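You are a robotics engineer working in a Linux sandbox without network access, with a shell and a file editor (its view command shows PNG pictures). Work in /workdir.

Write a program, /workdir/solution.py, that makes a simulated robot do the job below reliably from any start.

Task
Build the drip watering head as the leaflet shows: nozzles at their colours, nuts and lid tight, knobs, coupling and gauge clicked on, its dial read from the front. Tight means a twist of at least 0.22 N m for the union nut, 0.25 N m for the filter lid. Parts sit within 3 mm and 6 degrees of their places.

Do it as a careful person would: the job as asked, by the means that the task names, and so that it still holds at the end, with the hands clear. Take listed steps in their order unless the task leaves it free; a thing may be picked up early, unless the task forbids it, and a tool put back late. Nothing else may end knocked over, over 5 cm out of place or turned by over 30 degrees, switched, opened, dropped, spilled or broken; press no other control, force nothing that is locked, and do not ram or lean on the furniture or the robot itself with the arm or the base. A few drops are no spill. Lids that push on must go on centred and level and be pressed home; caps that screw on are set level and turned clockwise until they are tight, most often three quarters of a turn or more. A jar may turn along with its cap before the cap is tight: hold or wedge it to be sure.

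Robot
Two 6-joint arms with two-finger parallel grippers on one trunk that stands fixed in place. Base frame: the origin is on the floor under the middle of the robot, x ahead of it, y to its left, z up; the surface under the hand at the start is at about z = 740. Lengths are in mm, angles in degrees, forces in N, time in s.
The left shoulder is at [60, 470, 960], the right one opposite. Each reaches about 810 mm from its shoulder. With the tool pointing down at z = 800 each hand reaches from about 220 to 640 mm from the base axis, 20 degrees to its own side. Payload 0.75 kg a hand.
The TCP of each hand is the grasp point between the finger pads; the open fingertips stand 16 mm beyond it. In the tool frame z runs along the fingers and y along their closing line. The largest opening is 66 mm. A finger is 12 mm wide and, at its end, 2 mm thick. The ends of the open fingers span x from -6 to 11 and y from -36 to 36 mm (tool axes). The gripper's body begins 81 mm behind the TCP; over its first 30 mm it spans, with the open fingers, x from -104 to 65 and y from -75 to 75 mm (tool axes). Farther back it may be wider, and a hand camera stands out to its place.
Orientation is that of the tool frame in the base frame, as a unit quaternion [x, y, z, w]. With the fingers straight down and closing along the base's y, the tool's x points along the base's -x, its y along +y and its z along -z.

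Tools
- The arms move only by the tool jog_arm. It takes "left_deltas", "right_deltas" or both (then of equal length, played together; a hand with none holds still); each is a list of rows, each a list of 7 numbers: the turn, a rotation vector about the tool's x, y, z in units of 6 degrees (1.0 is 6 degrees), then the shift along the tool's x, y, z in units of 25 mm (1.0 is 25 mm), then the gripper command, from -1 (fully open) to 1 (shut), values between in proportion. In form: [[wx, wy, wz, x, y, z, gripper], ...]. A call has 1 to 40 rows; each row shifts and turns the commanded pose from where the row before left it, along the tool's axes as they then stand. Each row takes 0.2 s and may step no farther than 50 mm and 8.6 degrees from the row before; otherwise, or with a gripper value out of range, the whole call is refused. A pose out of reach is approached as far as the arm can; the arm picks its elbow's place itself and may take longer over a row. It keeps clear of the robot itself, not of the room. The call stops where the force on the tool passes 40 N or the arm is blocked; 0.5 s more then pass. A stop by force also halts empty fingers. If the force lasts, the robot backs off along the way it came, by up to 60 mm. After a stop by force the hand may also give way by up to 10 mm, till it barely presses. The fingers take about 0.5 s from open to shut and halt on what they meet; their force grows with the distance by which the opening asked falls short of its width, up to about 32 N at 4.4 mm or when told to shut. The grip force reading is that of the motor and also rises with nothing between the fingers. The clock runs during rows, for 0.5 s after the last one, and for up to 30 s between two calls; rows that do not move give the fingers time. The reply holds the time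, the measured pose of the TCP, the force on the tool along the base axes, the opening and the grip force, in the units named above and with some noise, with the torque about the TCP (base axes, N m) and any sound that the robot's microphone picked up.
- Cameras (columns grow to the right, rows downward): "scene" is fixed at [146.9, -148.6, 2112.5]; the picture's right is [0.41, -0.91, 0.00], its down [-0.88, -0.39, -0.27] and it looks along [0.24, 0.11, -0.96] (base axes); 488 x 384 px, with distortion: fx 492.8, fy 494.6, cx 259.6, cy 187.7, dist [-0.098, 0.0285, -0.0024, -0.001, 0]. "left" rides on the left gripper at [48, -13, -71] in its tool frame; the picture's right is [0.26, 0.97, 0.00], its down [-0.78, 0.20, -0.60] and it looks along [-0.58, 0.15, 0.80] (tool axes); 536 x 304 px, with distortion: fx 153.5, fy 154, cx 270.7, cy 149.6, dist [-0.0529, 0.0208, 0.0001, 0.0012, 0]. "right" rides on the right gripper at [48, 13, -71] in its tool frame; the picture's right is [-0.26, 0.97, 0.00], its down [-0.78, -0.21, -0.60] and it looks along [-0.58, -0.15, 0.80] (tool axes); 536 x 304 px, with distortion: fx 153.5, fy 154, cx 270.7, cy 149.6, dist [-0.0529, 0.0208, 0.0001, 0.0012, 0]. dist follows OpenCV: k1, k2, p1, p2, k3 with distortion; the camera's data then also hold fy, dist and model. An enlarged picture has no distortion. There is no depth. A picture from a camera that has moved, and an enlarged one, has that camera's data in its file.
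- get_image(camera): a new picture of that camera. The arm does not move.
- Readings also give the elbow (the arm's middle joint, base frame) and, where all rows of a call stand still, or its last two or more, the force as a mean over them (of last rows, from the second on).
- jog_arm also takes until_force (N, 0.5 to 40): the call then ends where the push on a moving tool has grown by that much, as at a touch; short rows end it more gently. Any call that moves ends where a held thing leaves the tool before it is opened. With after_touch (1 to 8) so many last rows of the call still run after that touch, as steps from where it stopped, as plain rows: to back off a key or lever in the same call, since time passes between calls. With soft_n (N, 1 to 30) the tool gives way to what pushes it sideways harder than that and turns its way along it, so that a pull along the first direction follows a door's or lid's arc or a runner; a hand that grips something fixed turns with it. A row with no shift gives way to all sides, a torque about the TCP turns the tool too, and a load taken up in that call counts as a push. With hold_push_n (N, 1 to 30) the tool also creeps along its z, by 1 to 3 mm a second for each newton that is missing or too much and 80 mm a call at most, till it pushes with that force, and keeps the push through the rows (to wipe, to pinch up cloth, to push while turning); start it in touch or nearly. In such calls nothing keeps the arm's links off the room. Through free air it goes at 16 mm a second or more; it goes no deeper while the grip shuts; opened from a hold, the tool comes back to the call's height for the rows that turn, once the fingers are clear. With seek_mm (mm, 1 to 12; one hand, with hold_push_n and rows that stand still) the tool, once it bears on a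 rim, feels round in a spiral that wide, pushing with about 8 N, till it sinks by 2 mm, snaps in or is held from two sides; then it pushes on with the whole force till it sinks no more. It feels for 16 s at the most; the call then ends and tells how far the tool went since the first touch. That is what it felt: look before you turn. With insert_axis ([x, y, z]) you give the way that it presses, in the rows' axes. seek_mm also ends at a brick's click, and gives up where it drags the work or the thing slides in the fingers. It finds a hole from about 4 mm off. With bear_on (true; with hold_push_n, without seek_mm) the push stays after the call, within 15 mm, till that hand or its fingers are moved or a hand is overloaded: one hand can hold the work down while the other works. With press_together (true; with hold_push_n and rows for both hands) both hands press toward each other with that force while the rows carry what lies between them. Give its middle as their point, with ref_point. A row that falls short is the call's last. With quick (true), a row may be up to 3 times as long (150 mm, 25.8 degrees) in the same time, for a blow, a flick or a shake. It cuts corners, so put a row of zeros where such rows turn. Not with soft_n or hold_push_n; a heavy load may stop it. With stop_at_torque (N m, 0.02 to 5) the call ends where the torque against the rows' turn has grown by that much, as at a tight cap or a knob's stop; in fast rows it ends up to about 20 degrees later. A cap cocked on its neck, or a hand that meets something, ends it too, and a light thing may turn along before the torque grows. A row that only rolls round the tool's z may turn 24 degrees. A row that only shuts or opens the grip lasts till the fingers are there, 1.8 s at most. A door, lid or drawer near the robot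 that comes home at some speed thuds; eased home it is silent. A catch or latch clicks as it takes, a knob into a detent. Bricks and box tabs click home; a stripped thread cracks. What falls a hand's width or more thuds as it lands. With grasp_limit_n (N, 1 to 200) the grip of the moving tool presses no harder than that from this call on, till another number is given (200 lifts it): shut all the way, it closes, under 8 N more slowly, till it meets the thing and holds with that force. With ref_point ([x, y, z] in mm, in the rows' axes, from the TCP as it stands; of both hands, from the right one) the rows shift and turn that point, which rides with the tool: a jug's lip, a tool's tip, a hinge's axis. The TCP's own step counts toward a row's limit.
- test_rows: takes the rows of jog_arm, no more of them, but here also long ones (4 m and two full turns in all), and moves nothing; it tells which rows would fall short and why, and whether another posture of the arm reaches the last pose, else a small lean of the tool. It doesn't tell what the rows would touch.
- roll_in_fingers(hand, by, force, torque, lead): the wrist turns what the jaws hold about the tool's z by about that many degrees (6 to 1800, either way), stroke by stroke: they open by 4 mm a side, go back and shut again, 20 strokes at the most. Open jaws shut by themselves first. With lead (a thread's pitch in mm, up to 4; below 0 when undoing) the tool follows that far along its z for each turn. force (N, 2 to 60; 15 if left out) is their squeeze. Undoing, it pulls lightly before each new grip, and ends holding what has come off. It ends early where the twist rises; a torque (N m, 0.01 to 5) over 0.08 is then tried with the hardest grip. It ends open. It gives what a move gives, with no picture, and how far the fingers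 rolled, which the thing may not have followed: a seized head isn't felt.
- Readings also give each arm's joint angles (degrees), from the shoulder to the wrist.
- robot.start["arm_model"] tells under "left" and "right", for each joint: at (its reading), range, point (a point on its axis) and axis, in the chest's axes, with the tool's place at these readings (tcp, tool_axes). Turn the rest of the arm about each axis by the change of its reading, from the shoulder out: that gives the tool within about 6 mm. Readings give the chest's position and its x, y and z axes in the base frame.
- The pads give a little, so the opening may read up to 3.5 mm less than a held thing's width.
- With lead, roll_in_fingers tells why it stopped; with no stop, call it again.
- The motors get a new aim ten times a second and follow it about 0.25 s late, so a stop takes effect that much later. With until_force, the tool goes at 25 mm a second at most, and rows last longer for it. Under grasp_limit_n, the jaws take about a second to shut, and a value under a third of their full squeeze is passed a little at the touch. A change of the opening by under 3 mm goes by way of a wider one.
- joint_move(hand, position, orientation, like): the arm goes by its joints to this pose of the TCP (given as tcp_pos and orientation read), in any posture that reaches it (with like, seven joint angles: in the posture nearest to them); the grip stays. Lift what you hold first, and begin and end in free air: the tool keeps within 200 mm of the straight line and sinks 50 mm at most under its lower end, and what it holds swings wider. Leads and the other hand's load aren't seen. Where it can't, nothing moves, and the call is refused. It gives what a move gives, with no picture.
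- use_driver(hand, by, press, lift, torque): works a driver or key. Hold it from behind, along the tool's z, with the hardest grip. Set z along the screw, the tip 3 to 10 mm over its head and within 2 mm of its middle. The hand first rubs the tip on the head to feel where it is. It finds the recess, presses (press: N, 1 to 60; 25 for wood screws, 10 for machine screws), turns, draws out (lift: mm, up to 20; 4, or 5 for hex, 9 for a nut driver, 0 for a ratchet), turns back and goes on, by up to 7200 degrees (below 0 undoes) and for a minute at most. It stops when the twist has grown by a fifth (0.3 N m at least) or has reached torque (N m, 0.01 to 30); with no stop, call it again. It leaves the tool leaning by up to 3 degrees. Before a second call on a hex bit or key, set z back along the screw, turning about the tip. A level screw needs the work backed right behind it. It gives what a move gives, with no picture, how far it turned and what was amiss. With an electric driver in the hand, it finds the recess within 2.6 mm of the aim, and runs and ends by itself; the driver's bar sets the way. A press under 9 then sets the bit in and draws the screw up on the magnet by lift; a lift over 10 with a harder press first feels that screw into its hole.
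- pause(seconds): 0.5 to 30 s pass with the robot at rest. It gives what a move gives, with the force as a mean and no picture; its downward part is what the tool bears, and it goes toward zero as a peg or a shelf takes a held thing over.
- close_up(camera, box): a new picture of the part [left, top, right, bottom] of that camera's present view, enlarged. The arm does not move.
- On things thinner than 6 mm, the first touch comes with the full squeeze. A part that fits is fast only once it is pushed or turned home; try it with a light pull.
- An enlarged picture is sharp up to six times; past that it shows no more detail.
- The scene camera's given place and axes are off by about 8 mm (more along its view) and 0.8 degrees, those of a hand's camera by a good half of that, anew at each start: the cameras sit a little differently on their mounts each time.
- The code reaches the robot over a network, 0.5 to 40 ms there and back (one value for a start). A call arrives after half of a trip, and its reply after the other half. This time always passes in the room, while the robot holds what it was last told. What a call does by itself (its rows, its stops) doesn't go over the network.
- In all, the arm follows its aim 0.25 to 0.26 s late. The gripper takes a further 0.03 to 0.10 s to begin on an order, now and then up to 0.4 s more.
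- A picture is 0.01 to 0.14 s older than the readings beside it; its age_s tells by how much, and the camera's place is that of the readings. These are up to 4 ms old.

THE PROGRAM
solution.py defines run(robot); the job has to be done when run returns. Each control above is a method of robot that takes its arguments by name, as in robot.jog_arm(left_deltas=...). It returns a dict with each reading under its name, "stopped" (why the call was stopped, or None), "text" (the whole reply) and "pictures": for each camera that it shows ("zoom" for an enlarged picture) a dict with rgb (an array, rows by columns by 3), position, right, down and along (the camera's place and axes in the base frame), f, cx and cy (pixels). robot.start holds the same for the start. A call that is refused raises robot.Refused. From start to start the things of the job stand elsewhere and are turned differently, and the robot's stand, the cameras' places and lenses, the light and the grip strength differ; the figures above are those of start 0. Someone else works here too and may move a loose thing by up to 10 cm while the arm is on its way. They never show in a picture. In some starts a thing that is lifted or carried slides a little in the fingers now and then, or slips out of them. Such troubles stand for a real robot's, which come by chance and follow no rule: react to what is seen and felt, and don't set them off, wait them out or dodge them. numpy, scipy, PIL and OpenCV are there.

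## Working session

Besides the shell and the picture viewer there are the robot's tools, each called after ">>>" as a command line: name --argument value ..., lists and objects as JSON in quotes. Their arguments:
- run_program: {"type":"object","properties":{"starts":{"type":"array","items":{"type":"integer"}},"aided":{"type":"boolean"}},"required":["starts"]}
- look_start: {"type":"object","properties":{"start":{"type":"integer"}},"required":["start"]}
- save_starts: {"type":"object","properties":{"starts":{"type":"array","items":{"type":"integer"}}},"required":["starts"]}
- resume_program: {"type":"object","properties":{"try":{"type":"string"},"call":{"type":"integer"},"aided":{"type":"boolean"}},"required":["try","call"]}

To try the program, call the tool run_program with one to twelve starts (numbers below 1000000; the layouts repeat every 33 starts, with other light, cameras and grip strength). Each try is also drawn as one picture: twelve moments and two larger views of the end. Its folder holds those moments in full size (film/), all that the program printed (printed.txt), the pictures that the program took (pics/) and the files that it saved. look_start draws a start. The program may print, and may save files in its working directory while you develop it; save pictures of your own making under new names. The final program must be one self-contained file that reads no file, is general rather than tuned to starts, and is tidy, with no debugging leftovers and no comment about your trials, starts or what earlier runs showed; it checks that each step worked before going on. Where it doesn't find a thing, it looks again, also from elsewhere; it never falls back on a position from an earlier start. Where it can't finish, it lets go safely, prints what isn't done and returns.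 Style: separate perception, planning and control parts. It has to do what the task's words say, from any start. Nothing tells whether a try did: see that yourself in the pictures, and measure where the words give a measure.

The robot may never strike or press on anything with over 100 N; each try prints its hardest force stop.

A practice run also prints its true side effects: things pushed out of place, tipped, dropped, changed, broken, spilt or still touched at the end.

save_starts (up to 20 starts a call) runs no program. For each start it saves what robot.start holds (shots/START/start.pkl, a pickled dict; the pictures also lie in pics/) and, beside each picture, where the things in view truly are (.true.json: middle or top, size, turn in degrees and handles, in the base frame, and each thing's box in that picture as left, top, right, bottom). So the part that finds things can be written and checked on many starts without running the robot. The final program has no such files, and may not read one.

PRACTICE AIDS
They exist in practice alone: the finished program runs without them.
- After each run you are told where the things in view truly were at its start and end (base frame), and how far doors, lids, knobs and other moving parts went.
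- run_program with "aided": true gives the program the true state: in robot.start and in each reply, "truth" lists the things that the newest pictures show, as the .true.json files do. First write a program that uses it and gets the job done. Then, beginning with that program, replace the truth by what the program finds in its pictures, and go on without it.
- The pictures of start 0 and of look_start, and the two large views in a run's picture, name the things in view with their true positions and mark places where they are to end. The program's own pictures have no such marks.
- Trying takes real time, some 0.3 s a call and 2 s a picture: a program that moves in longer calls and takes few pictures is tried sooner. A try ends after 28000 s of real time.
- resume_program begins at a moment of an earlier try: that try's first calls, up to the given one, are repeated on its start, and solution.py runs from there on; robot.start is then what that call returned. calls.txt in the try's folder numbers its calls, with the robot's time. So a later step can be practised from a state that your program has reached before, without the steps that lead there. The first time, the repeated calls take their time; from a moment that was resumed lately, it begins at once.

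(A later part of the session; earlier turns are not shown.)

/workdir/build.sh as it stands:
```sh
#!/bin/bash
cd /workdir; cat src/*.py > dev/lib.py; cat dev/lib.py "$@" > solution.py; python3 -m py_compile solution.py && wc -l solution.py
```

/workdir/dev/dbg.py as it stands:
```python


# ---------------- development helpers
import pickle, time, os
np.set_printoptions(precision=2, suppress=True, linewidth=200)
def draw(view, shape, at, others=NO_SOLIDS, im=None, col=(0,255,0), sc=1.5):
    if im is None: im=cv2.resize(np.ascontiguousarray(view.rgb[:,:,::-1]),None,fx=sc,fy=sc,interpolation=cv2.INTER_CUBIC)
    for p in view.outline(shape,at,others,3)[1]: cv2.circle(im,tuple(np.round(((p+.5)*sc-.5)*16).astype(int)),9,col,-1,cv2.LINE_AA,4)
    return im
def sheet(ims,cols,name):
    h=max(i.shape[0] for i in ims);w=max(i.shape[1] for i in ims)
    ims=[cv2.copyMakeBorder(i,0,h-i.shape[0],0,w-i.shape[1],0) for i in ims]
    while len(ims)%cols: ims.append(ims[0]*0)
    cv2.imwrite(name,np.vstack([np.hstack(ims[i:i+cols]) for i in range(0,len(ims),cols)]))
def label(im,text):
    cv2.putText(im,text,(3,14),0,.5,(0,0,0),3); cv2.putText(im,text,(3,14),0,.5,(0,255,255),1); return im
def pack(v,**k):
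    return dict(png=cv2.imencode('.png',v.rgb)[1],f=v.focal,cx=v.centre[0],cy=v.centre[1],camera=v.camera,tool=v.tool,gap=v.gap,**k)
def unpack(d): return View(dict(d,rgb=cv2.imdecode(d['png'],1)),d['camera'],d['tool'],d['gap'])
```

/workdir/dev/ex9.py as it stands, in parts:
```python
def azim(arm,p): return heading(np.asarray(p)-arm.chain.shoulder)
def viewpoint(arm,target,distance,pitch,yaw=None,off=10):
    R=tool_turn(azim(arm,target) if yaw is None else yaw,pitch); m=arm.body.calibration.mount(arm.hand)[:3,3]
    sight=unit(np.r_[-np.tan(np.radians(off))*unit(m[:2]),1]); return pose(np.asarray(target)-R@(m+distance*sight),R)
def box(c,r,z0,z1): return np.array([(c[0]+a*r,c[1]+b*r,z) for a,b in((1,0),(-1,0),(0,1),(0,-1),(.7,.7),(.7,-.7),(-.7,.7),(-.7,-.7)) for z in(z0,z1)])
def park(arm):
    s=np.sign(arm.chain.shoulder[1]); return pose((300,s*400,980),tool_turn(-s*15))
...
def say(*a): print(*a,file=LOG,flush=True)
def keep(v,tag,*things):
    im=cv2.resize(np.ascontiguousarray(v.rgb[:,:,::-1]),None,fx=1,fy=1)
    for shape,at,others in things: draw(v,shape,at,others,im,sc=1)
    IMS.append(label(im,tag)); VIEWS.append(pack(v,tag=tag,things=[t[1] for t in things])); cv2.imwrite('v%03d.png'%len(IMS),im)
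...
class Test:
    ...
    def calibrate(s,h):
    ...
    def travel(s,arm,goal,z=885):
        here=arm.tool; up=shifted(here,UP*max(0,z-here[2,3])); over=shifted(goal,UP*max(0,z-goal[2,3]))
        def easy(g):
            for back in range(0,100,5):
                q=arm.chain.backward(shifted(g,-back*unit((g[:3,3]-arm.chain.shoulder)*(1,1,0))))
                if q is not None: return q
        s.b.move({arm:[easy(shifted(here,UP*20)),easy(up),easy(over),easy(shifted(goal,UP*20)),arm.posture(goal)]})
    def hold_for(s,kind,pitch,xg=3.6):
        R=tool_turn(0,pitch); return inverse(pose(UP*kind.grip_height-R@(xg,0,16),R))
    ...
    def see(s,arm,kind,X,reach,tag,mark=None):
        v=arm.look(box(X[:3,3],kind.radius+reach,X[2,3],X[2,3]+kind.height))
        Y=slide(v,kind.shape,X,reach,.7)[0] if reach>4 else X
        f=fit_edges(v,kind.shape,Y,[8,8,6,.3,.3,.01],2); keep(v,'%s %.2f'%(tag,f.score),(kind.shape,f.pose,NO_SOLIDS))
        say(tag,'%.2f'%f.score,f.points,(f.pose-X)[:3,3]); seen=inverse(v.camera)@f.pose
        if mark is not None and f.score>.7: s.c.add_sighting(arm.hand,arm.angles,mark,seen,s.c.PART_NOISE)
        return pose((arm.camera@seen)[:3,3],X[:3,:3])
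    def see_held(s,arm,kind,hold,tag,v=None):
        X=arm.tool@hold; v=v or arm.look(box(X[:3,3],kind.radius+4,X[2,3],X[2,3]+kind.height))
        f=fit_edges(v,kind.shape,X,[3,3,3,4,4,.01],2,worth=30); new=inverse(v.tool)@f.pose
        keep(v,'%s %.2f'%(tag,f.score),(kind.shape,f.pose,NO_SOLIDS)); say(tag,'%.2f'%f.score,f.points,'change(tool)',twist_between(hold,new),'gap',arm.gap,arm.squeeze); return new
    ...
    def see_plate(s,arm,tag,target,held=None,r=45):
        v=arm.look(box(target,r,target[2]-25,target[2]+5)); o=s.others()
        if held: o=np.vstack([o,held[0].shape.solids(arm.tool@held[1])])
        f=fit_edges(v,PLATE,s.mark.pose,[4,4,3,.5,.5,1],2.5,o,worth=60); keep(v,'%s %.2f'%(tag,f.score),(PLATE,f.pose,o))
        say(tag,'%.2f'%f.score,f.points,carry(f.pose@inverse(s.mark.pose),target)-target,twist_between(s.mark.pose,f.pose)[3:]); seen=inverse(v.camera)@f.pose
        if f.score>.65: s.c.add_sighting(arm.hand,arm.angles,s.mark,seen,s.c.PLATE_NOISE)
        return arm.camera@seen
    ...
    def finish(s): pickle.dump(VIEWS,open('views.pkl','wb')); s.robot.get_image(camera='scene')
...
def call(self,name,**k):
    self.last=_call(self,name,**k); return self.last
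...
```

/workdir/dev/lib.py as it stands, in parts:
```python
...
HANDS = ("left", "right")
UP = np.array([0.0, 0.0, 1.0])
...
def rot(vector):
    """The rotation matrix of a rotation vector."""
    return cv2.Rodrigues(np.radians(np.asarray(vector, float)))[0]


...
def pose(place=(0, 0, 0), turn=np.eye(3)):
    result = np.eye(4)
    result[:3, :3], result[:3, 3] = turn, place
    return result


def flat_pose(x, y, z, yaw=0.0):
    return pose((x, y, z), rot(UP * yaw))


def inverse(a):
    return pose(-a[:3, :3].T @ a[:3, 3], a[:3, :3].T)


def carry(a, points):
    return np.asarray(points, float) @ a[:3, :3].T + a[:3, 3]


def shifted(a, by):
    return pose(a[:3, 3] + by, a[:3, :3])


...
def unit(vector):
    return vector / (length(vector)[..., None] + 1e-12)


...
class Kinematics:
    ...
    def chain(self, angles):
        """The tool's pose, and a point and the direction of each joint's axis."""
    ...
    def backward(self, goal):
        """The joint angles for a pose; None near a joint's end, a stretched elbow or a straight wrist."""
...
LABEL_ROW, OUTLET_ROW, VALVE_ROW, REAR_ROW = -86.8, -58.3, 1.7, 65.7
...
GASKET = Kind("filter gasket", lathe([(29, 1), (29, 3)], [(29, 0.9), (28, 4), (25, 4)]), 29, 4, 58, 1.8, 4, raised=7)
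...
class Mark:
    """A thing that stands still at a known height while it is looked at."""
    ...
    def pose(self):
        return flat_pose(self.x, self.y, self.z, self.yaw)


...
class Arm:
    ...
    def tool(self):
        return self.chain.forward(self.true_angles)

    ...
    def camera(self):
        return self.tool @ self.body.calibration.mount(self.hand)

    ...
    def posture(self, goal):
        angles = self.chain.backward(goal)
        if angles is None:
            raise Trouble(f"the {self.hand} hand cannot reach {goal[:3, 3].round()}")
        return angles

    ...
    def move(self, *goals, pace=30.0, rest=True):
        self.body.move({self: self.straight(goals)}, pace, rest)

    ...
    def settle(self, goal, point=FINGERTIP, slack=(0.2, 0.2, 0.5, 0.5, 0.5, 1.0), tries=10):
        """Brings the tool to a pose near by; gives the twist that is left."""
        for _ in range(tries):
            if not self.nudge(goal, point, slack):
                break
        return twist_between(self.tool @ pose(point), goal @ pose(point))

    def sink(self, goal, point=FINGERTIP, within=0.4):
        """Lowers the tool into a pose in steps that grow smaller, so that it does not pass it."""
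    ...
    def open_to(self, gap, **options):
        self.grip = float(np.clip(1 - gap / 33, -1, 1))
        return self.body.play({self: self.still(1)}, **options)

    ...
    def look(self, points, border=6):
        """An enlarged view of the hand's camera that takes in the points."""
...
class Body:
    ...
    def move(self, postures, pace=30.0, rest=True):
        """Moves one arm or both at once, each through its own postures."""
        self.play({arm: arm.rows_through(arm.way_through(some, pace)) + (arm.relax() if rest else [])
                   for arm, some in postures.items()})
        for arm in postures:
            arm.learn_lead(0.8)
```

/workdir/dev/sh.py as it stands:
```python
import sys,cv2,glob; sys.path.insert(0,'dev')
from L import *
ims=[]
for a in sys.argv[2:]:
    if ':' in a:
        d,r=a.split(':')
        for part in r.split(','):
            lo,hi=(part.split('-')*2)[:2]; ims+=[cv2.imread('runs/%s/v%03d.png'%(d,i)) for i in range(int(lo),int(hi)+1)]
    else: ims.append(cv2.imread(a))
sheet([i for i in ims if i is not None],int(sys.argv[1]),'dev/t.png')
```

```bash
cd /workdir; for s in 25 58 91 124; do echo == $s; grep -A60 "true miss" runs/026_start$s/log.txt | sed 's/\[58.0, 58.0, 4.0\], //; s/; the commanded.*//' | cut -c1-130; done; python3 dev/sh.py 4 026_start58:5,6,9,12-15,17 026_start91:5,6,9,12-15,17; python3 -c "
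import cv2; i=cv2.imread('dev/t.png'); cv2.imwrite('dev/t.png',cv2.resize(i,None,fx=.75,fy=.75,interpolation=cv2.INTER_AREA))"
```

```text
== 25
true miss [-0.96  1.05 -0.22 -0.01 -0.01  0.07]
gripped gap 57.3 33.2 z -2.1 ([456.0, -261.0, 759.0], 1, [756.0, 762.0])
z 1.4 gap 46.0 32.9
z 1.5 gap 46.0 33.2
z 1.4 gap 46.0 32.6
z 1.5 gap 46.0 33.1
off gap 46.0 33.1 z -0.5 ([455.0, -261.0, 761.0], 0, [759.0, 764.0])
lifted gap 46.0 33.1 z 16.7 ([454.0, -261.0, 778.0], 4, [773.0, 783.0])
waited gap 46.0 32.9 z 17.0 ([455.0, -262.0, 778.0], 4, [774.0, 783.0])
stopped in row 7 (right hand): the held thing left the tool
lost gap 0.0 24.8 z 115.7 ([442.0, -338.0, 750.0], 180, [748.0, 753.0])
== 58
true miss [-0.02  0.83 -0.25  0.19 -0.01  0.03]
gripped gap 57.7 9.2 z -3.1 ([455.0, -261.0, 758.0], 1, [755.0, 761.0])
z 0.7 gap 57.7 8.6
z 2.8 gap 57.5 11.9
z 3.0 gap 57.5 11.5
z 4.3 gap 56.1 12.3
z 4.9 gap 57.3 11.0
stopped in row 3 (right hand): the held thing left the tool
z 7.5 gap 44.4 1.7
z 7.3 gap 29.7 0.1
z 7.3 gap 13.8 0.0
z 7.4 gap 3.2 8.2
off gap 3.2 8.2 z 4.3 ([468.0, -283.0, 763.0], 1, [760.0, 765.0])
lifted gap 3.0 8.7 z 24.8 ([469.0, -285.0, 783.0], 1, [781.0, 786.0])
waited gap 3.0 8.2 z 25.0 ([469.0, -285.0, 783.0], 0, [781.0, 786.0])
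up gap 3.0 8.3 z 124.6 ([468.0, -286.0, 883.0], 1, [880.0, 885.0])
over gap 3.0 7.8 z 84.7 ([323.0, 25.0, 842.0], 1, [840.0, 845.0])
plate far 0.78 513 [-0.89 -0.42  0.24] [ 0.23  0.01 -0.08]
plate near 0.74 398 [-0.63  0.14  0.04] [-0.15  0.04  0.06]
[296.68  39.05 818.4 ]
[ 0.36  1.21 -0.02 -0.1  -0.65  0.26]
[-0.24 -0.04 -0.37  0.14 -0.11 -0.02]
rim gap 3.0 8.1 z 62.0 ([322.0, 25.0, 824.0], 9, [817.0, 832.0])
open gap 33.1 0.1 z 59.1 ([318.0, 25.0, 801.0], 72, [766.0, 837.0])
open gap 33.1 0.0 z 59.1 ([318.0, 25.0, 801.0], 72, [766.0, 837.0])
open gap 33.1 0.1 z 59.1 ([318.0, 25.0, 801.0], 72, [766.0, 837.0])
down gap 33.1 0.1 z 59.2 ([318.0, 25.0, 801.0], 72, [766.0, 837.0])
down gap 33.1 0.1 z 59.1 ([318.0, 25.0, 801.0], 72, [765.0, 837.0])
free gap 33.4 0.1 z 59.2 ([318.0, 25.0, 801.0], 72, [765.0, 837.0])
end gap 66.0 0.0 z 80.1 ([317.0, 20.0, 799.0], 75, [762.0, 837.0])
== 91
true miss [ 1.06 -0.14  0.53  0.28 -0.08 -0.01]
gripped gap 57.8 5.8 z -2.8 ([455.0, -259.0, 758.0], 1, [755.0, 761.0])
z 1.6 gap 57.5 4.3
z 2.3 gap 57.8 5.3
z 2.5 gap 57.8 5.5
z 4.9 gap 57.0 8.4
stopped in row 3 (right hand): the held thing left the tool
z 6.5 gap 50.2 0.1
z 6.8 gap 36.5 1.0
z 6.9 gap 24.3 1.1
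z 6.4 gap 10.0 0.0
off gap 10.0 0.0 z 3.6 ([440.0, -237.0, 764.0], 5, [758.0, 770.0])
lifted gap 3.0 6.6 z 24.8 ([442.0, -233.0, 782.0], 4, [778.0, 787.0])
waited gap 3.0 6.0 z 25.1 ([442.0, -233.0, 782.0], 3, [778.0, 787.0])
up gap 3.0 6.5 z 124.0 ([440.0, -235.0, 881.0], 4, [877.0, 886.0])
over gap 3.0 6.5 z 84.7 ([273.0, 47.0, 841.0], 4, [836.0, 845.0])
plate far 0.79 451 [-0.74 -0.82  0.51] [ 0.25  0.05 -0.16]
plate near 0.72 374 [-0.73 -0.03 -0.21] [ 0.12  0.01 -0.08]
[297.01  38.88 818.4 ]
[-0.34 -0.32 -3.26 -0.14 -0.5   0.17]
[-0.72  0.39  0.36  0.08 -0.08  0.11]
rim gap 3.2 6.8 z 60.4 ([275.0, 45.0, 826.0], 16, [814.0, 839.0])
open gap 34.6 0.0 z 60.3 ([276.0, 45.0, 801.0], 71, [766.0, 837.0])
open gap 34.6 0.1 z 60.3 ([276.0, 45.0, 801.0], 71, [766.0, 837.0])
open gap 34.6 0.0 z 60.2 ([276.0, 45.0, 801.0], 71, [766.0, 837.0])
down gap 34.6 0.1 z 60.3 ([276.0, 45.0, 801.0], 70, [766.0, 837.0])
down gap 34.6 0.1 z 60.3 ([276.0, 45.0, 801.0], 70, [766.0, 837.0])
free gap 34.6 0.1 z 60.3 ([276.0, 45.0, 801.0], 71, [766.0, 837.0])
end gap 65.6 0.0 z 80.3 ([275.0, 43.0, 801.0], 73, [765.0, 837.0])
== 124
true miss [ 0.37  1.77  1.94 -0.    0.04 -0.04]
gripped gap 58.1 2.6 z -4.3 ([455.0, -261.0, 758.0], 0, [755.0, 760.0])
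z 2.5 gap 57.7 4.1
z 3.6 gap 57.4 2.5
z 4.6 gap 57.7 1.2
z 4.8 gap 58.1 3.8
z 6.3 gap 57.0 0.4
stopped in row 3 (right hand): the held thing left the tool
z 8.3 gap 46.6 0.0
z 8.3 gap 31.8 0.0
z 8.3 gap 16.6 0.1
z 8.4 gap 0.0 9.0
off gap 0.0 9.0 z 4.1 ([454.0, -259.0, 757.0], 0, [755.0, 760.0])
stopped in row 1 (right hand): the held thing left the tool
lifted gap 0.0 8.8 z 4.1 ([454.0, -259.0, 757.0], 0, [755.0, 760.0])
waited gap 0.0 9.0 z 4.3 ([454.0, -259.0, 757.0], 0, [755.0, 760.0])
```

View /workdir/dev/t.png

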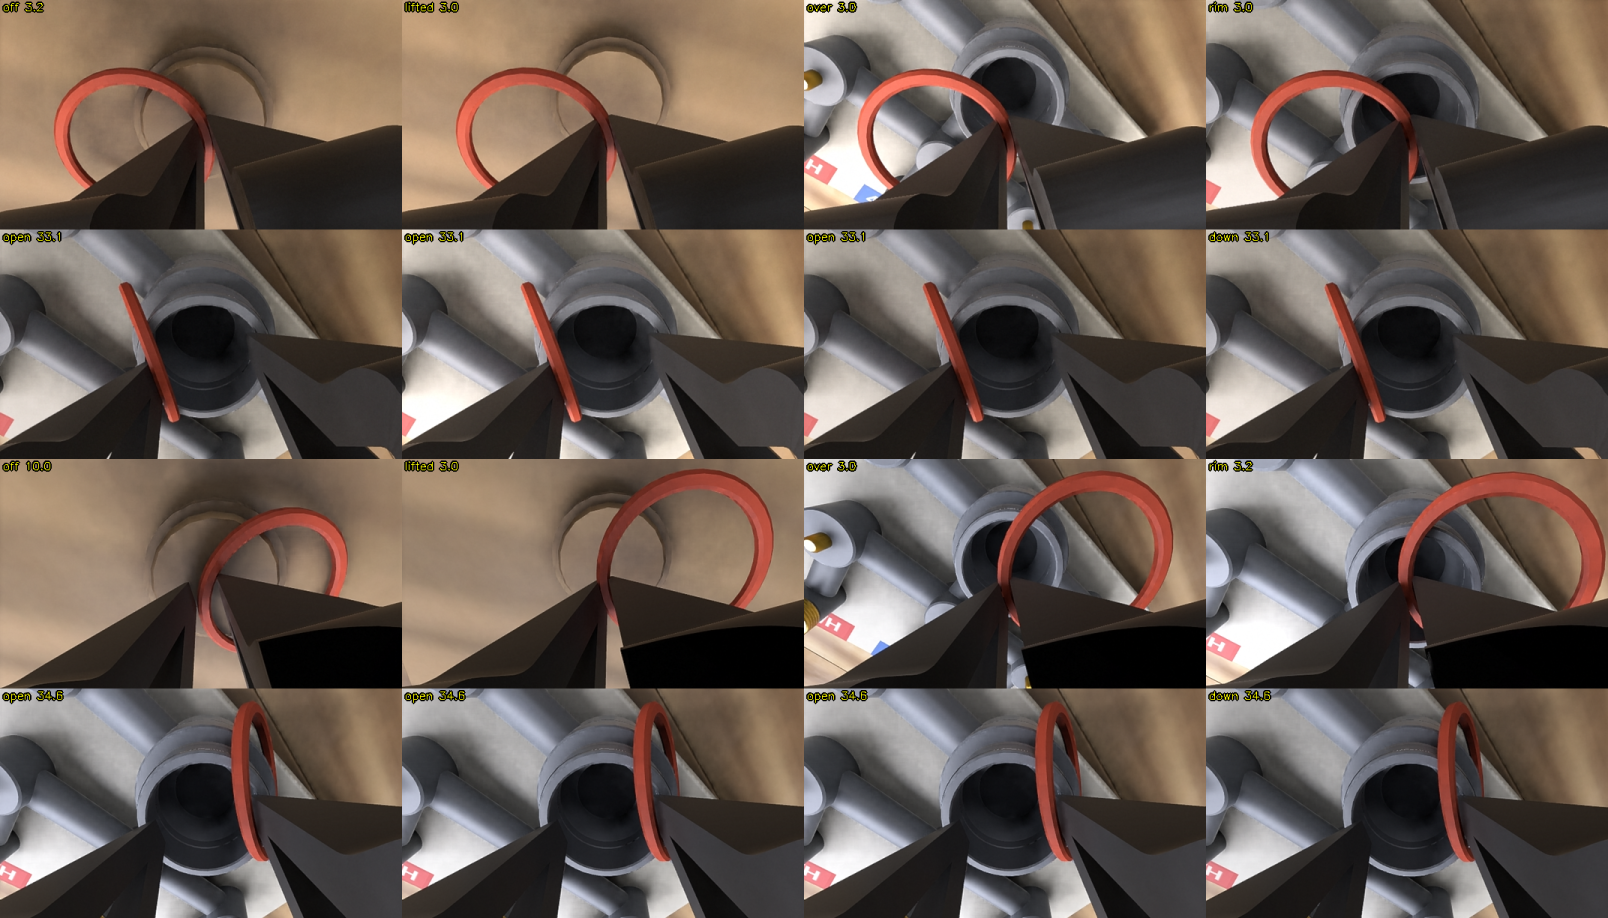

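```bash
cd /workdir
cat > dev/ex14r.py <<'EOF'
def run(robot):
    T=Test(robot); n=int(os.getcwd().split('start')[-1]); var=n//33
    def tr():
        t=[x for x in robot.get_image(camera='right')['truth'] if x['name']=='filter gasket']; return t and (t[0]['centre'],t[0]['tilt'],t[0]['foot_top_z'])
    try:
        T.hand='right'; arm=T.b.arms['right']; T.calibrate('right'); kind=GASKET; p=np.r_[T.tr('filter gasket')[0]['centre'][:2],755]
        def snap(t,X): v=arm.look(box(X,40,X[2]-10,X[2]+5)); keep(v,'%s %.1f'%(t,arm.gap)); say(t,'gap',arm.gap,arm.squeeze,'z %.1f'%(arm.tool[2,3]-16-755),tr())
        side,tilt,limit={0:(1,0,10),1:(-1,7,10),2:(1,7,200),3:(-1,4,10)}[var%4]
        X=flat_pose(*p,azim(arm,p)); kind.grip_height=.5; H=inverse(T.hold_for(kind,0)); mark=Mark(*p); arm.grip=-1
        T.travel(arm,shifted(X@H,UP*44)); X=T.see(arm,kind,X,22,kind.name+' far',mark)
        arm.move(shifted(X@H,UP*12),pace=15); X=T.see(arm,kind,X,4,'near',mark)
        arm.settle(shifted(X@H,UP*8),slack=(.6,.6,2,1,1,2),tries=4); arm.sink(X@H)
        out=X[:3,1]*side; arm.move(shifted(X@H,out*9.5),pace=4,rest=False); snap('pushed',X[:3,3])
        arm.move(shifted(X@H,out*5),shifted(X@H,out*5+UP*10),pace=6); arm.grip=1-9/33; W=pose((0,side*27.2,0))@H; X=shifted(X,2*out)
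        arm.move(shifted(X@W,UP*9),pace=10); X=T.see(arm,kind,X,4,'wall',None)
        say(arm.settle(shifted(X@W,UP*6),slack=(.3,.3,1,1,1,2),tries=6)); say(arm.sink(X@W)); snap('in',X[:3,3])
        arm.open_to(0,grasp_limit_n=limit); T.b.call('pause',seconds=.5); snap('gripped',X[:3,3]); hold=inverse(W); hold[1,3]=np.sign(hold[1,3])*26.3
        arm.move(shifted(arm.tool,UP*20),pace=4); hold=T.see_held(arm,kind,hold,'held'); say(hold[:3,3],tr())
        if tr()[0][2]<765: return
        rim=(0,REAR_ROW,78.4); q=carry(T.mark.pose,rim); yaw=azim(arm,q)
        at=lambda P,h,e=0:flat_pose(*(carry(P,rim)+UP*h),yaw)@pose((0,-side*e,0),rot((side*tilt,0,0)))@inverse(hold)
        T.travel(arm,at(T.mark.pose,25)); P=T.see_plate(arm,'plate far',q,(kind,hold),70); hold=T.see_held(arm,kind,hold,'held2'); e=2.5*(tilt>0)
        arm.move(at(P,8,e),pace=10); P=T.see_plate(arm,'plate near',q,(kind,hold)); say(q)
        say(arm.settle(at(P,5,e),hold[:3,3],slack=(.3,.3,1.5,1,1,2),tries=6)); say(arm.sink(at(P,0 if tilt else -1,e),hold[:3,3])); snap('rim',q)
        if tilt: arm.move(at(P,-.5,-1.5),pace=2,rest=False); snap('hooked',q); arm.move(at(P,-2,-1),pace=2,rest=False); snap('lower',q)
        arm.open_to(10); snap('free',q); arm.move(shifted(arm.tool,UP*30)); snap('end',q)
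    finally: T.finish()
EOF
./build.sh dev/dbg.py dev/ex9.py dev/ex14r.py
```

```text
987 solution.py
```

>>> run_program --starts '[25,58,91,124]' --aided true

```text
start 25: the program ran to its end; ended at 59 s after 61 calls; force stops 0; side effects: none; picture: runs/027_start25/film.png
truly, at the start (base frame, mm): manifold plate middle [363.0, 45.0, 779.0], turned 98.0 degrees; rubber seal middle [440.0, 400.0, 757.0], turned -90.0 degrees; red nozzle middle [522.0, 347.0, 771.0], turned -162.0 degrees; rubber seal middle [440.0, 330.0, 757.0], turned -90.0 degrees; blue nozzle middle [521.0, 278.0, 771.0], turned 134.0 degrees; rubber seal middle [440.0, 260.0, 757.0], turned -90.0 degrees; yellow nozzle middle [505.0, 400.0, 771.0], turned -90.0 degrees; filter screen middle [643.0, -281.0, 772.0], turned 87.0 degrees; filter gasket middle [455.0, -260.0, 757.0], turned -90.0 degrees; union nut middle [591.0, 391.0, 756.0], turned 80.0 degrees; valve knob middle [643.0, 400.0, 758.0], turned -90.0 degrees; union nut middle [575.0, 330.0, 756.0], turned -90.0 degrees; valve knob middle [657.0, 332.0, 758.0], turned -40.0 degrees; union nut middle [575.0, 255.0, 756.0], turned -90.0 degrees; valve knob middle [643.0, 260.0, 758.0], turned -90.0 degrees; filter lid middle [545.0, -170.0, 763.0], turned -90.0 degrees
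truly, at the end (base frame, mm): manifold plate middle [363.0, 45.0, 779.0], turned 98.0 degrees; rubber seal middle [440.0, 400.0, 757.0], turned -90.0 degrees; red nozzle middle [522.0, 347.0, 771.0], turned -162.0 degrees; rubber seal middle [440.0, 330.0, 757.0], turned -90.0 degrees; blue nozzle middle [521.0, 278.0, 771.0], turned 134.0 degrees; rubber seal middle [440.0, 260.0, 757.0], turned -90.0 degrees; yellow nozzle middle [505.0, 400.0, 771.0], turned -90.0 degrees; filter screen middle [642.0, -280.0, 772.0], turned 87.0 degrees; filter gasket middle [297.0, 36.0, 804.0], turned -53.0 degrees; union nut middle [591.0, 391.0, 756.0], turned 80.0 degrees; valve knob middle [643.0, 400.0, 758.0], turned -90.0 degrees; union nut middle [575.0, 330.0, 756.0], turned -90.0 degrees; valve knob middle [657.0, 332.0, 758.0], turned -40.0 degrees; union nut middle [575.0, 255.0, 756.0], turned -90.0 degrees; valve knob middle [643.0, 260.0, 758.0], turned -90.0 degrees; filter lid middle [545.0, -169.0, 763.0], turned -90.0 degrees

start 58: the program ran to its end; ended at 62 s after 68 calls; force stops 0; side effects: none; picture: runs/027_start58/film.png
truly, at the start (base frame, mm): manifold plate middle [363.0, 45.0, 779.0], turned 98.0 degrees; rubber seal middle [440.0, 400.0, 757.0], turned -90.0 degrees; red nozzle middle [522.0, 347.0, 771.0], turned -162.0 degrees; rubber seal middle [440.0, 330.0, 757.0], turned -90.0 degrees; blue nozzle middle [521.0, 278.0, 771.0], turned 134.0 degrees; rubber seal middle [440.0, 260.0, 757.0], turned -90.0 degrees; yellow nozzle middle [505.0, 400.0, 771.0], turned -90.0 degrees; filter screen middle [643.0, -281.0, 772.0], turned 87.0 degrees; filter gasket middle [455.0, -260.0, 757.0], turned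 -90.0 degrees; union nut middle [591.0, 391.0, 756.0], turned 80.0 degrees; valve knob middle [643.0, 400.0, 758.0], turned -90.0 degrees; union nut middle [575.0, 330.0, 756.0], turned -90.0 degrees; valve knob middle [657.0, 332.0, 758.0], turned -40.0 degrees; union nut middle [575.0, 255.0, 756.0], turned -90.0 degrees; valve knob middle [643.0, 260.0, 758.0], turned -90.0 degrees; filter lid middle [545.0, -170.0, 763.0], turned -90.0 degrees
truly, at the end (base frame, mm): manifold plate middle [363.0, 45.0, 779.0], turned 98.0 degrees; rubber seal middle [440.0, 400.0, 757.0], turned -90.0 degrees; red nozzle middle [522.0, 347.0, 771.0], turned -162.0 degrees; rubber seal middle [440.0, 330.0, 757.0], turned -90.0 degrees; blue nozzle middle [521.0, 278.0, 771.0], turned 134.0 degrees; rubber seal middle [440.0, 260.0, 757.0], turned -90.0 degrees; yellow nozzle middle [505.0, 400.0, 771.0], turned -90.0 degrees; filter screen middle [644.0, -281.0, 772.0], turned 87.0 degrees; filter gasket middle [298.0, 35.0, 804.0], turned -50.0 degrees; union nut middle [591.0, 391.0, 756.0], turned 80.0 degrees; valve knob middle [643.0, 400.0, 758.0], turned -90.0 degrees; union nut middle [575.0, 330.0, 756.0], turned -90.0 degrees; valve knob middle [657.0, 332.0, 758.0], turned -40.0 degrees; union nut middle [575.0, 255.0, 756.0], turned -90.0 degrees; valve knob middle [643.0, 260.0, 758.0], turned -90.0 degrees; filter lid middle [545.0, -171.0, 763.0], turned -90.0 degrees

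start 91: the program ran to its end; ended at 52 s after 50 calls; force stops 0; side effects: none; picture: runs/027_start91/film.png
truly, at the start (base frame, mm): manifold plate middle [363.0, 45.0, 779.0], turned 98.0 degrees; rubber seal middle [440.0, 400.0, 757.0], turned -90.0 degrees; red nozzle middle [522.0, 347.0, 771.0], turned -162.0 degrees; rubber seal middle [440.0, 330.0, 757.0], turned -90.0 degrees; blue nozzle middle [521.0, 278.0, 771.0], turned 134.0 degrees; rubber seal middle [440.0, 260.0, 757.0], turned -90.0 degrees; yellow nozzle middle [505.0, 400.0, 771.0], turned -90.0 degrees; filter screen middle [643.0, -281.0, 772.0], turned 87.0 degrees; filter gasket middle [455.0, -260.0, 757.0], turned -90.0 degrees; union nut middle [591.0, 391.0, 756.0], turned 80.0 degrees; valve knob middle [643.0, 400.0, 758.0], turned -90.0 degrees; union nut middle [575.0, 330.0, 756.0], turned -90.0 degrees; valve knob middle [657.0, 332.0, 758.0], turned -40.0 degrees; union nut middle [575.0, 255.0, 756.0], turned -90.0 degrees; valve knob middle [643.0, 260.0, 758.0], turned -90.0 degrees; filter lid middle [545.0, -170.0, 763.0], turned -90.0 degrees
truly, at the end (base frame, mm): manifold plate middle [363.0, 45.0, 779.0], turned 98.0 degrees; rubber seal middle [440.0, 400.0, 757.0], turned -90.0 degrees; red nozzle middle [522.0, 347.0, 771.0], turned -162.0 degrees; rubber seal middle [440.0, 330.0, 757.0], turned -90.0 degrees; blue nozzle middle [521.0, 278.0, 771.0], turned 134.0 degrees; rubber seal middle [440.0, 260.0, 757.0], turned -90.0 degrees; yellow nozzle middle [505.0, 400.0, 771.0], turned -90.0 degrees; filter screen middle [643.0, -281.0, 772.0], turned 87.0 degrees; filter gasket middle [452.0, -255.0, 757.0], turned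 -91.0 degrees; union nut middle [591.0, 391.0, 756.0], turned 80.0 degrees; valve knob middle [643.0, 400.0, 758.0], turned -90.0 degrees; union nut middle [575.0, 330.0, 756.0], turned -90.0 degrees; valve knob middle [657.0, 332.0, 758.0], turned -40.0 degrees; union nut middle [575.0, 255.0, 756.0], turned -90.0 degrees; valve knob middle [643.0, 260.0, 758.0], turned -90.0 degrees; filter lid middle [545.0, -170.0, 763.0], turned -90.0 degrees

start 124: the program ran to its end; ended at 44 s after 42 calls; force stops 0; side effects: none; picture: runs/027_start124/film.png
truly, at the start (base frame, mm): manifold plate middle [363.0, 45.0, 779.0], turned 98.0 degrees; rubber seal middle [440.0, 400.0, 757.0], turned -90.0 degrees; red nozzle middle [522.0, 347.0, 771.0], turned -162.0 degrees; rubber seal middle [440.0, 330.0, 757.0], turned -90.0 degrees; blue nozzle middle [521.0, 278.0, 771.0], turned 134.0 degrees; rubber seal middle [440.0, 260.0, 757.0], turned -90.0 degrees; yellow nozzle middle [505.0, 400.0, 771.0], turned -90.0 degrees; filter screen middle [643.0, -281.0, 772.0], turned 87.0 degrees; filter gasket middle [455.0, -260.0, 757.0], turned -90.0 degrees; union nut middle [591.0, 391.0, 756.0], turned 80.0 degrees; valve knob middle [643.0, 400.0, 758.0], turned -90.0 degrees; union nut middle [575.0, 330.0, 756.0], turned -90.0 degrees; valve knob middle [657.0, 332.0, 758.0], turned -40.0 degrees; union nut middle [575.0, 255.0, 756.0], turned -90.0 degrees; valve knob middle [643.0, 260.0, 758.0], turned -90.0 degrees; filter lid middle [545.0, -170.0, 763.0], turned -90.0 degrees
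truly, at the end (base frame, mm): manifold plate middle [363.0, 45.0, 779.0], turned 98.0 degrees; rubber seal middle [440.0, 400.0, 757.0], turned -90.0 degrees; red nozzle middle [522.0, 347.0, 771.0], turned -162.0 degrees; rubber seal middle [440.0, 330.0, 757.0], turned -90.0 degrees; blue nozzle middle [521.0, 278.0, 771.0], turned 134.0 degrees; rubber seal middle [440.0, 260.0, 757.0], turned -90.0 degrees; yellow nozzle middle [505.0, 400.0, 771.0], turned -90.0 degrees; filter screen middle [643.0, -281.0, 772.0], turned 87.0 degrees; filter gasket middle [456.0, -265.0, 757.0], turned -85.0 degrees; union nut middle [591.0, 391.0, 756.0], turned 80.0 degrees; valve knob middle [643.0, 400.0, 758.0], turned -90.0 degrees; union nut middle [575.0, 330.0, 756.0], turned -90.0 degrees; valve knob middle [657.0, 332.0, 758.0], turned -40.0 degrees; union nut middle [575.0, 255.0, 756.0], turned -90.0 degrees; valve knob middle [643.0, 260.0, 758.0], turned -90.0 degrees; filter lid middle [545.0, -170.0, 763.0], turned -90.0 degrees
```

```bash
cd /workdir; for s in 25 58 91 124; do echo == $s; grep -A60 "^pushed" runs/027_start$s/log.txt | sed 's/\[58.0, 58.0, 4.0\], //; s/; the commanded.*//' | cut -c1-130; done; python3 dev/sh.py 4 027_start25:3,5,6,11,12,13 027_start58:11-14 027_start91:3,5,6 027_start124:3,5,6; python3 -c "
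import cv2; i=cv2.imread('dev/t.png'); cv2.imwrite('dev/t.png',cv2.resize(i,None,fx=.75,fy=.75,interpolation=cv2.INTER_AREA))"
```

```text
== 25
pushed gap 65.9 0.2 z 0.5 ([454.0, -258.0, 757.0], 0, [755.0, 760.0])
wall 0.88 274 [-0.36  0.48 -0.14]
[-0.33  0.13 -2.93  0.38  0.37  0.04]
[-0.8  -1.54  0.08 -0.06  0.12  0.13]
in gap 9.8 0.0 z 0.8 ([454.0, -258.0, 757.0], 0, [755.0, 760.0])
gripped gap 4.3 11.3 z 0.5 ([455.0, -256.0, 757.0], 1, [755.0, 760.0])
held 0.75 235 change(tool) [ 0.22  0.35  0.93 -1.16  3.05  0.  ] gap 4.3 11.0
[  3.82 -25.95  17.43] ([455.0, -257.0, 777.0], 1, [775.0, 780.0])
plate far 0.75 495 [-0.92 -0.57  0.25] [ 0.27 -0.01 -0.11]
held2 0.83 236 change(tool) [-0.55  0.17  1.44 -2.23 -0.66  0.13] gap 4.3 11.5
plate near 0.75 465 [-0.9   0.66 -0.38] [-0.26 -0.28 -0.18]
[297.01  39.11 818.4 ]
[ 0.66  0.03 -1.8  -0.24 -0.65  1.01]
[-0.04  1.46 -0.16  0.18 -0.1   0.13]
rim gap 4.3 11.3 z 63.7 ([298.0, 34.0, 821.0], 4, [816.0, 826.0])
free gap 10.5 0.7 z 62.9 ([297.0, 36.0, 804.0], 0, [802.0, 806.0])
end gap 10.5 0.0 z 96.3 ([297.0, 36.0, 804.0], 0, [802.0, 806.0])
== 58
pushed gap 66.0 0.1 z 0.1 ([456.0, -262.0, 757.0], 0, [755.0, 760.0])
wall 0.84 234 [ 0.05 -0.42  0.04]
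[-0.17 -0.23 -3.06 -0.34  0.08  0.09]
[-0.09  0.87  0.54  0.16 -0.11 -0.06]
in gap 8.5 0.0 z 0.4 ([456.0, -262.0, 757.0], 0, [755.0, 760.0])
gripped gap 4.6 10.7 z 0.4 ([456.0, -263.0, 757.0], 0, [755.0, 760.0])
held 0.84 231 change(tool) [ 0.52  0.03 -0.74  0.17  0.28 -0.  ] gap 4.6 10.1
[ 4.12 26.33 15.76] ([455.0, -263.0, 778.0], 0, [776.0, 780.0])
plate far 0.76 338 [-0.83 -0.45 -0.39] [ 0.35 -0.16 -0.13]
held2 0.83 229 change(tool) [ 0.12  0.06  0.44 -1.22  1.47 -0.19] gap 4.6 9.7
plate near 0.73 260 [-0.4   0.11 -0.06] [-0.26  0.11 -0.  ]
[296.6   38.88 818.4 ]
[ 0.2   0.36  0.29 -0.35 -0.26 -1.23]
[-0.46 -0.32  0.52 -0.14  0.31  0.31]
rim gap 4.6 9.9 z 66.8 ([296.0, 37.0, 819.0], 8, [811.0, 827.0])
hooked gap 4.6 10.2 z 66.3 ([298.0, 35.0, 818.0], 8, [810.0, 827.0])
lower gap 4.6 10.7 z 64.2 ([298.0, 35.0, 817.0], 8, [809.0, 825.0])
free gap 10.3 0.1 z 64.3 ([298.0, 35.0, 804.0], 0, [802.0, 806.0])
end gap 10.6 0.0 z 95.2 ([298.0, 35.0, 804.0], 0, [802.0, 806.0])
== 91
pushed gap 65.9 0.1 z 0.5 ([454.0, -258.0, 757.0], 0, [755.0, 760.0])
wall 0.87 256 [-0.52  0.5   0.06]
[-0.2  -0.09 -2.99  0.41  0.32  0.23]
[-1.13 -0.07 -1.61 -0.1   0.18  0.11]
in gap 9.5 0.6 z 2.4 ([454.0, -258.0, 757.0], 0, [755.0, 759.0])
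gripped gap 0.0 20.0 z -3.4 ([453.0, -256.0, 759.0], 18, [744.0, 774.0])
held 0.42 178 change(tool) [ -2.16   4.71  -2.24 -14.27   1.87  -0.43] gap 0.0 20.4
[  1.44 -21.59  14.26] ([452.0, -255.0, 757.0], 13, [746.0, 769.0])
== 124
pushed gap 65.9 0.0 z -1.1 ([456.0, -262.0, 757.0], 0, [755.0, 760.0])
wall 0.80 260 [ 0.56 -0.44  0.68]
[ 0.04 -0.07 -2.3  -0.49 -0.44  0.07]
[-0.11  0.37 -0.32  0.17  0.15 -0.2 ]
in gap 9.2 0.1 z 1.4 ([456.0, -262.0, 758.0], 3, [753.0, 762.0])
gripped gap 0.0 25.1 z 1.0 ([456.0, -265.0, 757.0], 14, [747.0, 767.0])
held 0.34 229 change(tool) [-0.4  -0.6  10.26  8.25 -4.31 -0.04] gap 0.0 25.0
[ 3.2  25.7  26.76] ([456.0, -265.0, 757.0], 14, [747.0, 767.0])
```

View /workdir/dev/t.png

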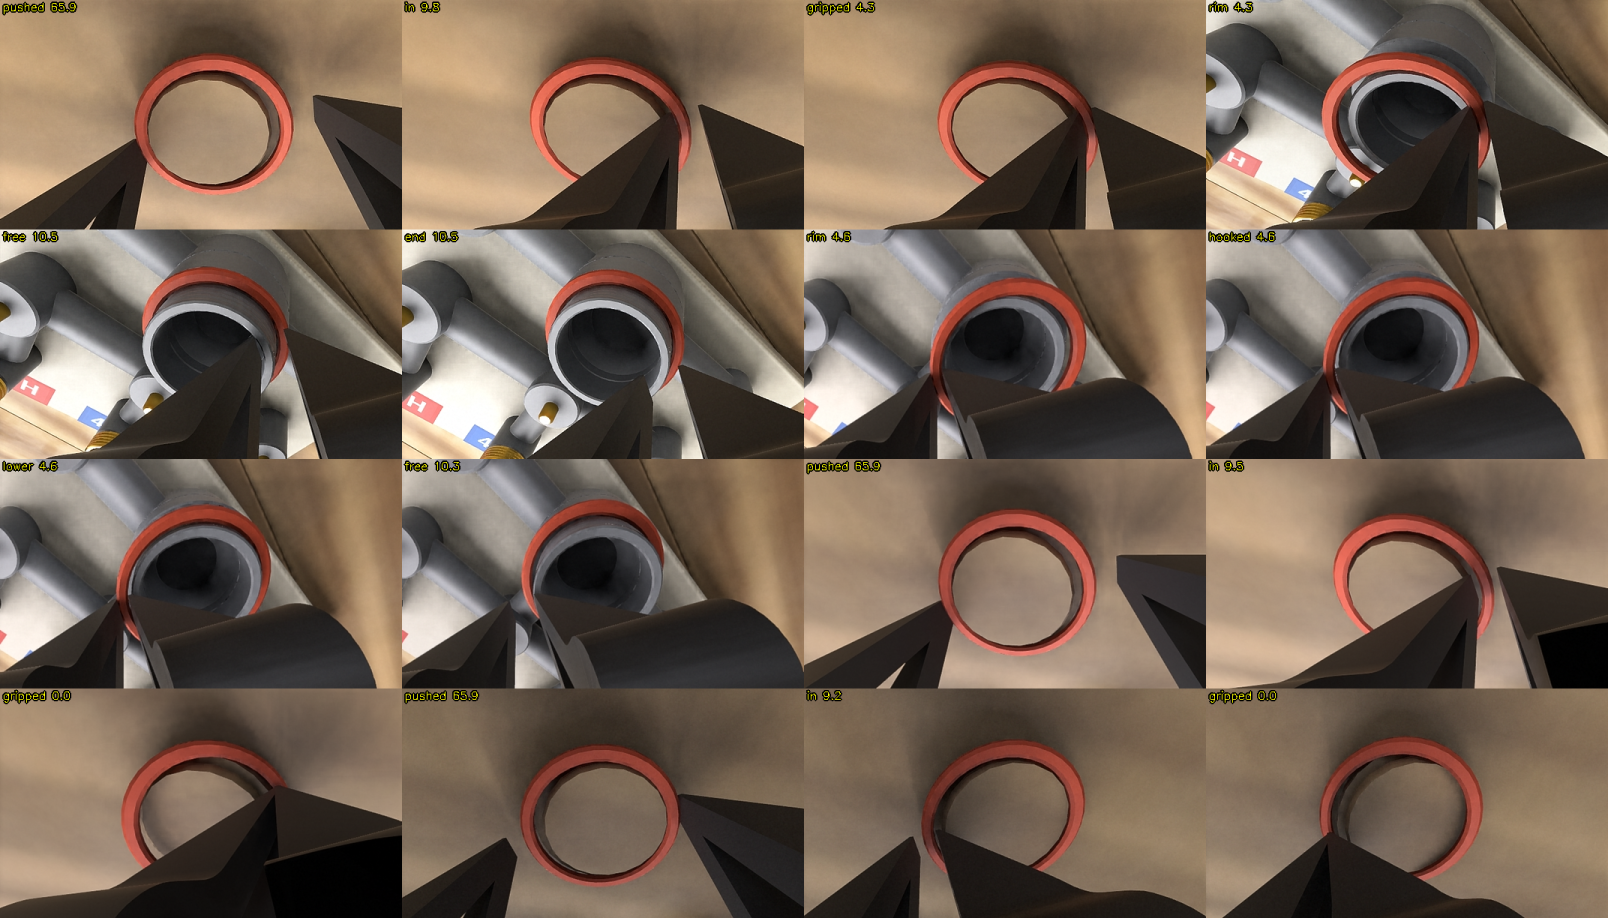

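```bash
cd /workdir
cat > dev/ex15r.py <<'EOF'
def vp(arm,target,distance,turn=0,first=0):
    for pitch in range(first,50,5):
        q=arm.chain.backward(viewpoint(arm,target,distance,pitch,azim(arm,target)+turn,10))
        if q is not None: return q
def run(robot):
    T=Test(robot); truth=list(T.truth); out=[]
    def shot(arm,tag,target,distance,r,turn=0,first=0):
        q=vp(arm,np.array(target,float),distance,turn,first)
        if q is None: say('no',tag); return
        T.b.move({arm:[q]}); side=arm.camera[:3,0]*r*1.7; fwd=unit(np.cross(UP,side))*r
        v=arm.look(np.array(target)+np.array([side,-side,fwd,-fwd]),0); out.append(pack(v,tag=tag,hand=arm.hand,target=target))
    for h in HANDS:
        arm=T.b.arms[h]; s=np.sign(arm.chain.shoulder[1])
        shot(arm,'first',(470,0,760),500,170)
        T.calibrate(h)
        for x,y in((620,130),(620,370),(470,370),(470,130),(300,130),(300,370)): shot(arm,'survey',(x,s*y,750),330,105,-azim(arm,(x,s*y,0))*.5)
        truth+=robot.get_image(camera=h)['truth']
        if h=='right':
            g=[t for t in truth if 'gauge' in t['name']]; lid=T.tr('filter lid')[0]['centre']; p=(g[0]['centre'][0],g[0]['centre'][1],780) if g else (lid[0]+88,lid[1]-45,780)
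            for turn,first in((0,0),(60,0),(0,25)): shot(arm,'gauge',p,150,45,turn,first); truth+=robot.get_image(camera=h)['truth']
        T.b.move({arm:[arm.posture(park(arm))]})
    truth+=robot.get_image(camera='scene')['truth']
    pickle.dump(dict(views=out,truth=truth,plate=T.mark.pose),open('data.pkl','wb'))
EOF
./build.sh dev/dbg.py dev/ex9.py dev/ex15r.py
```

```text
983 solution.py
```

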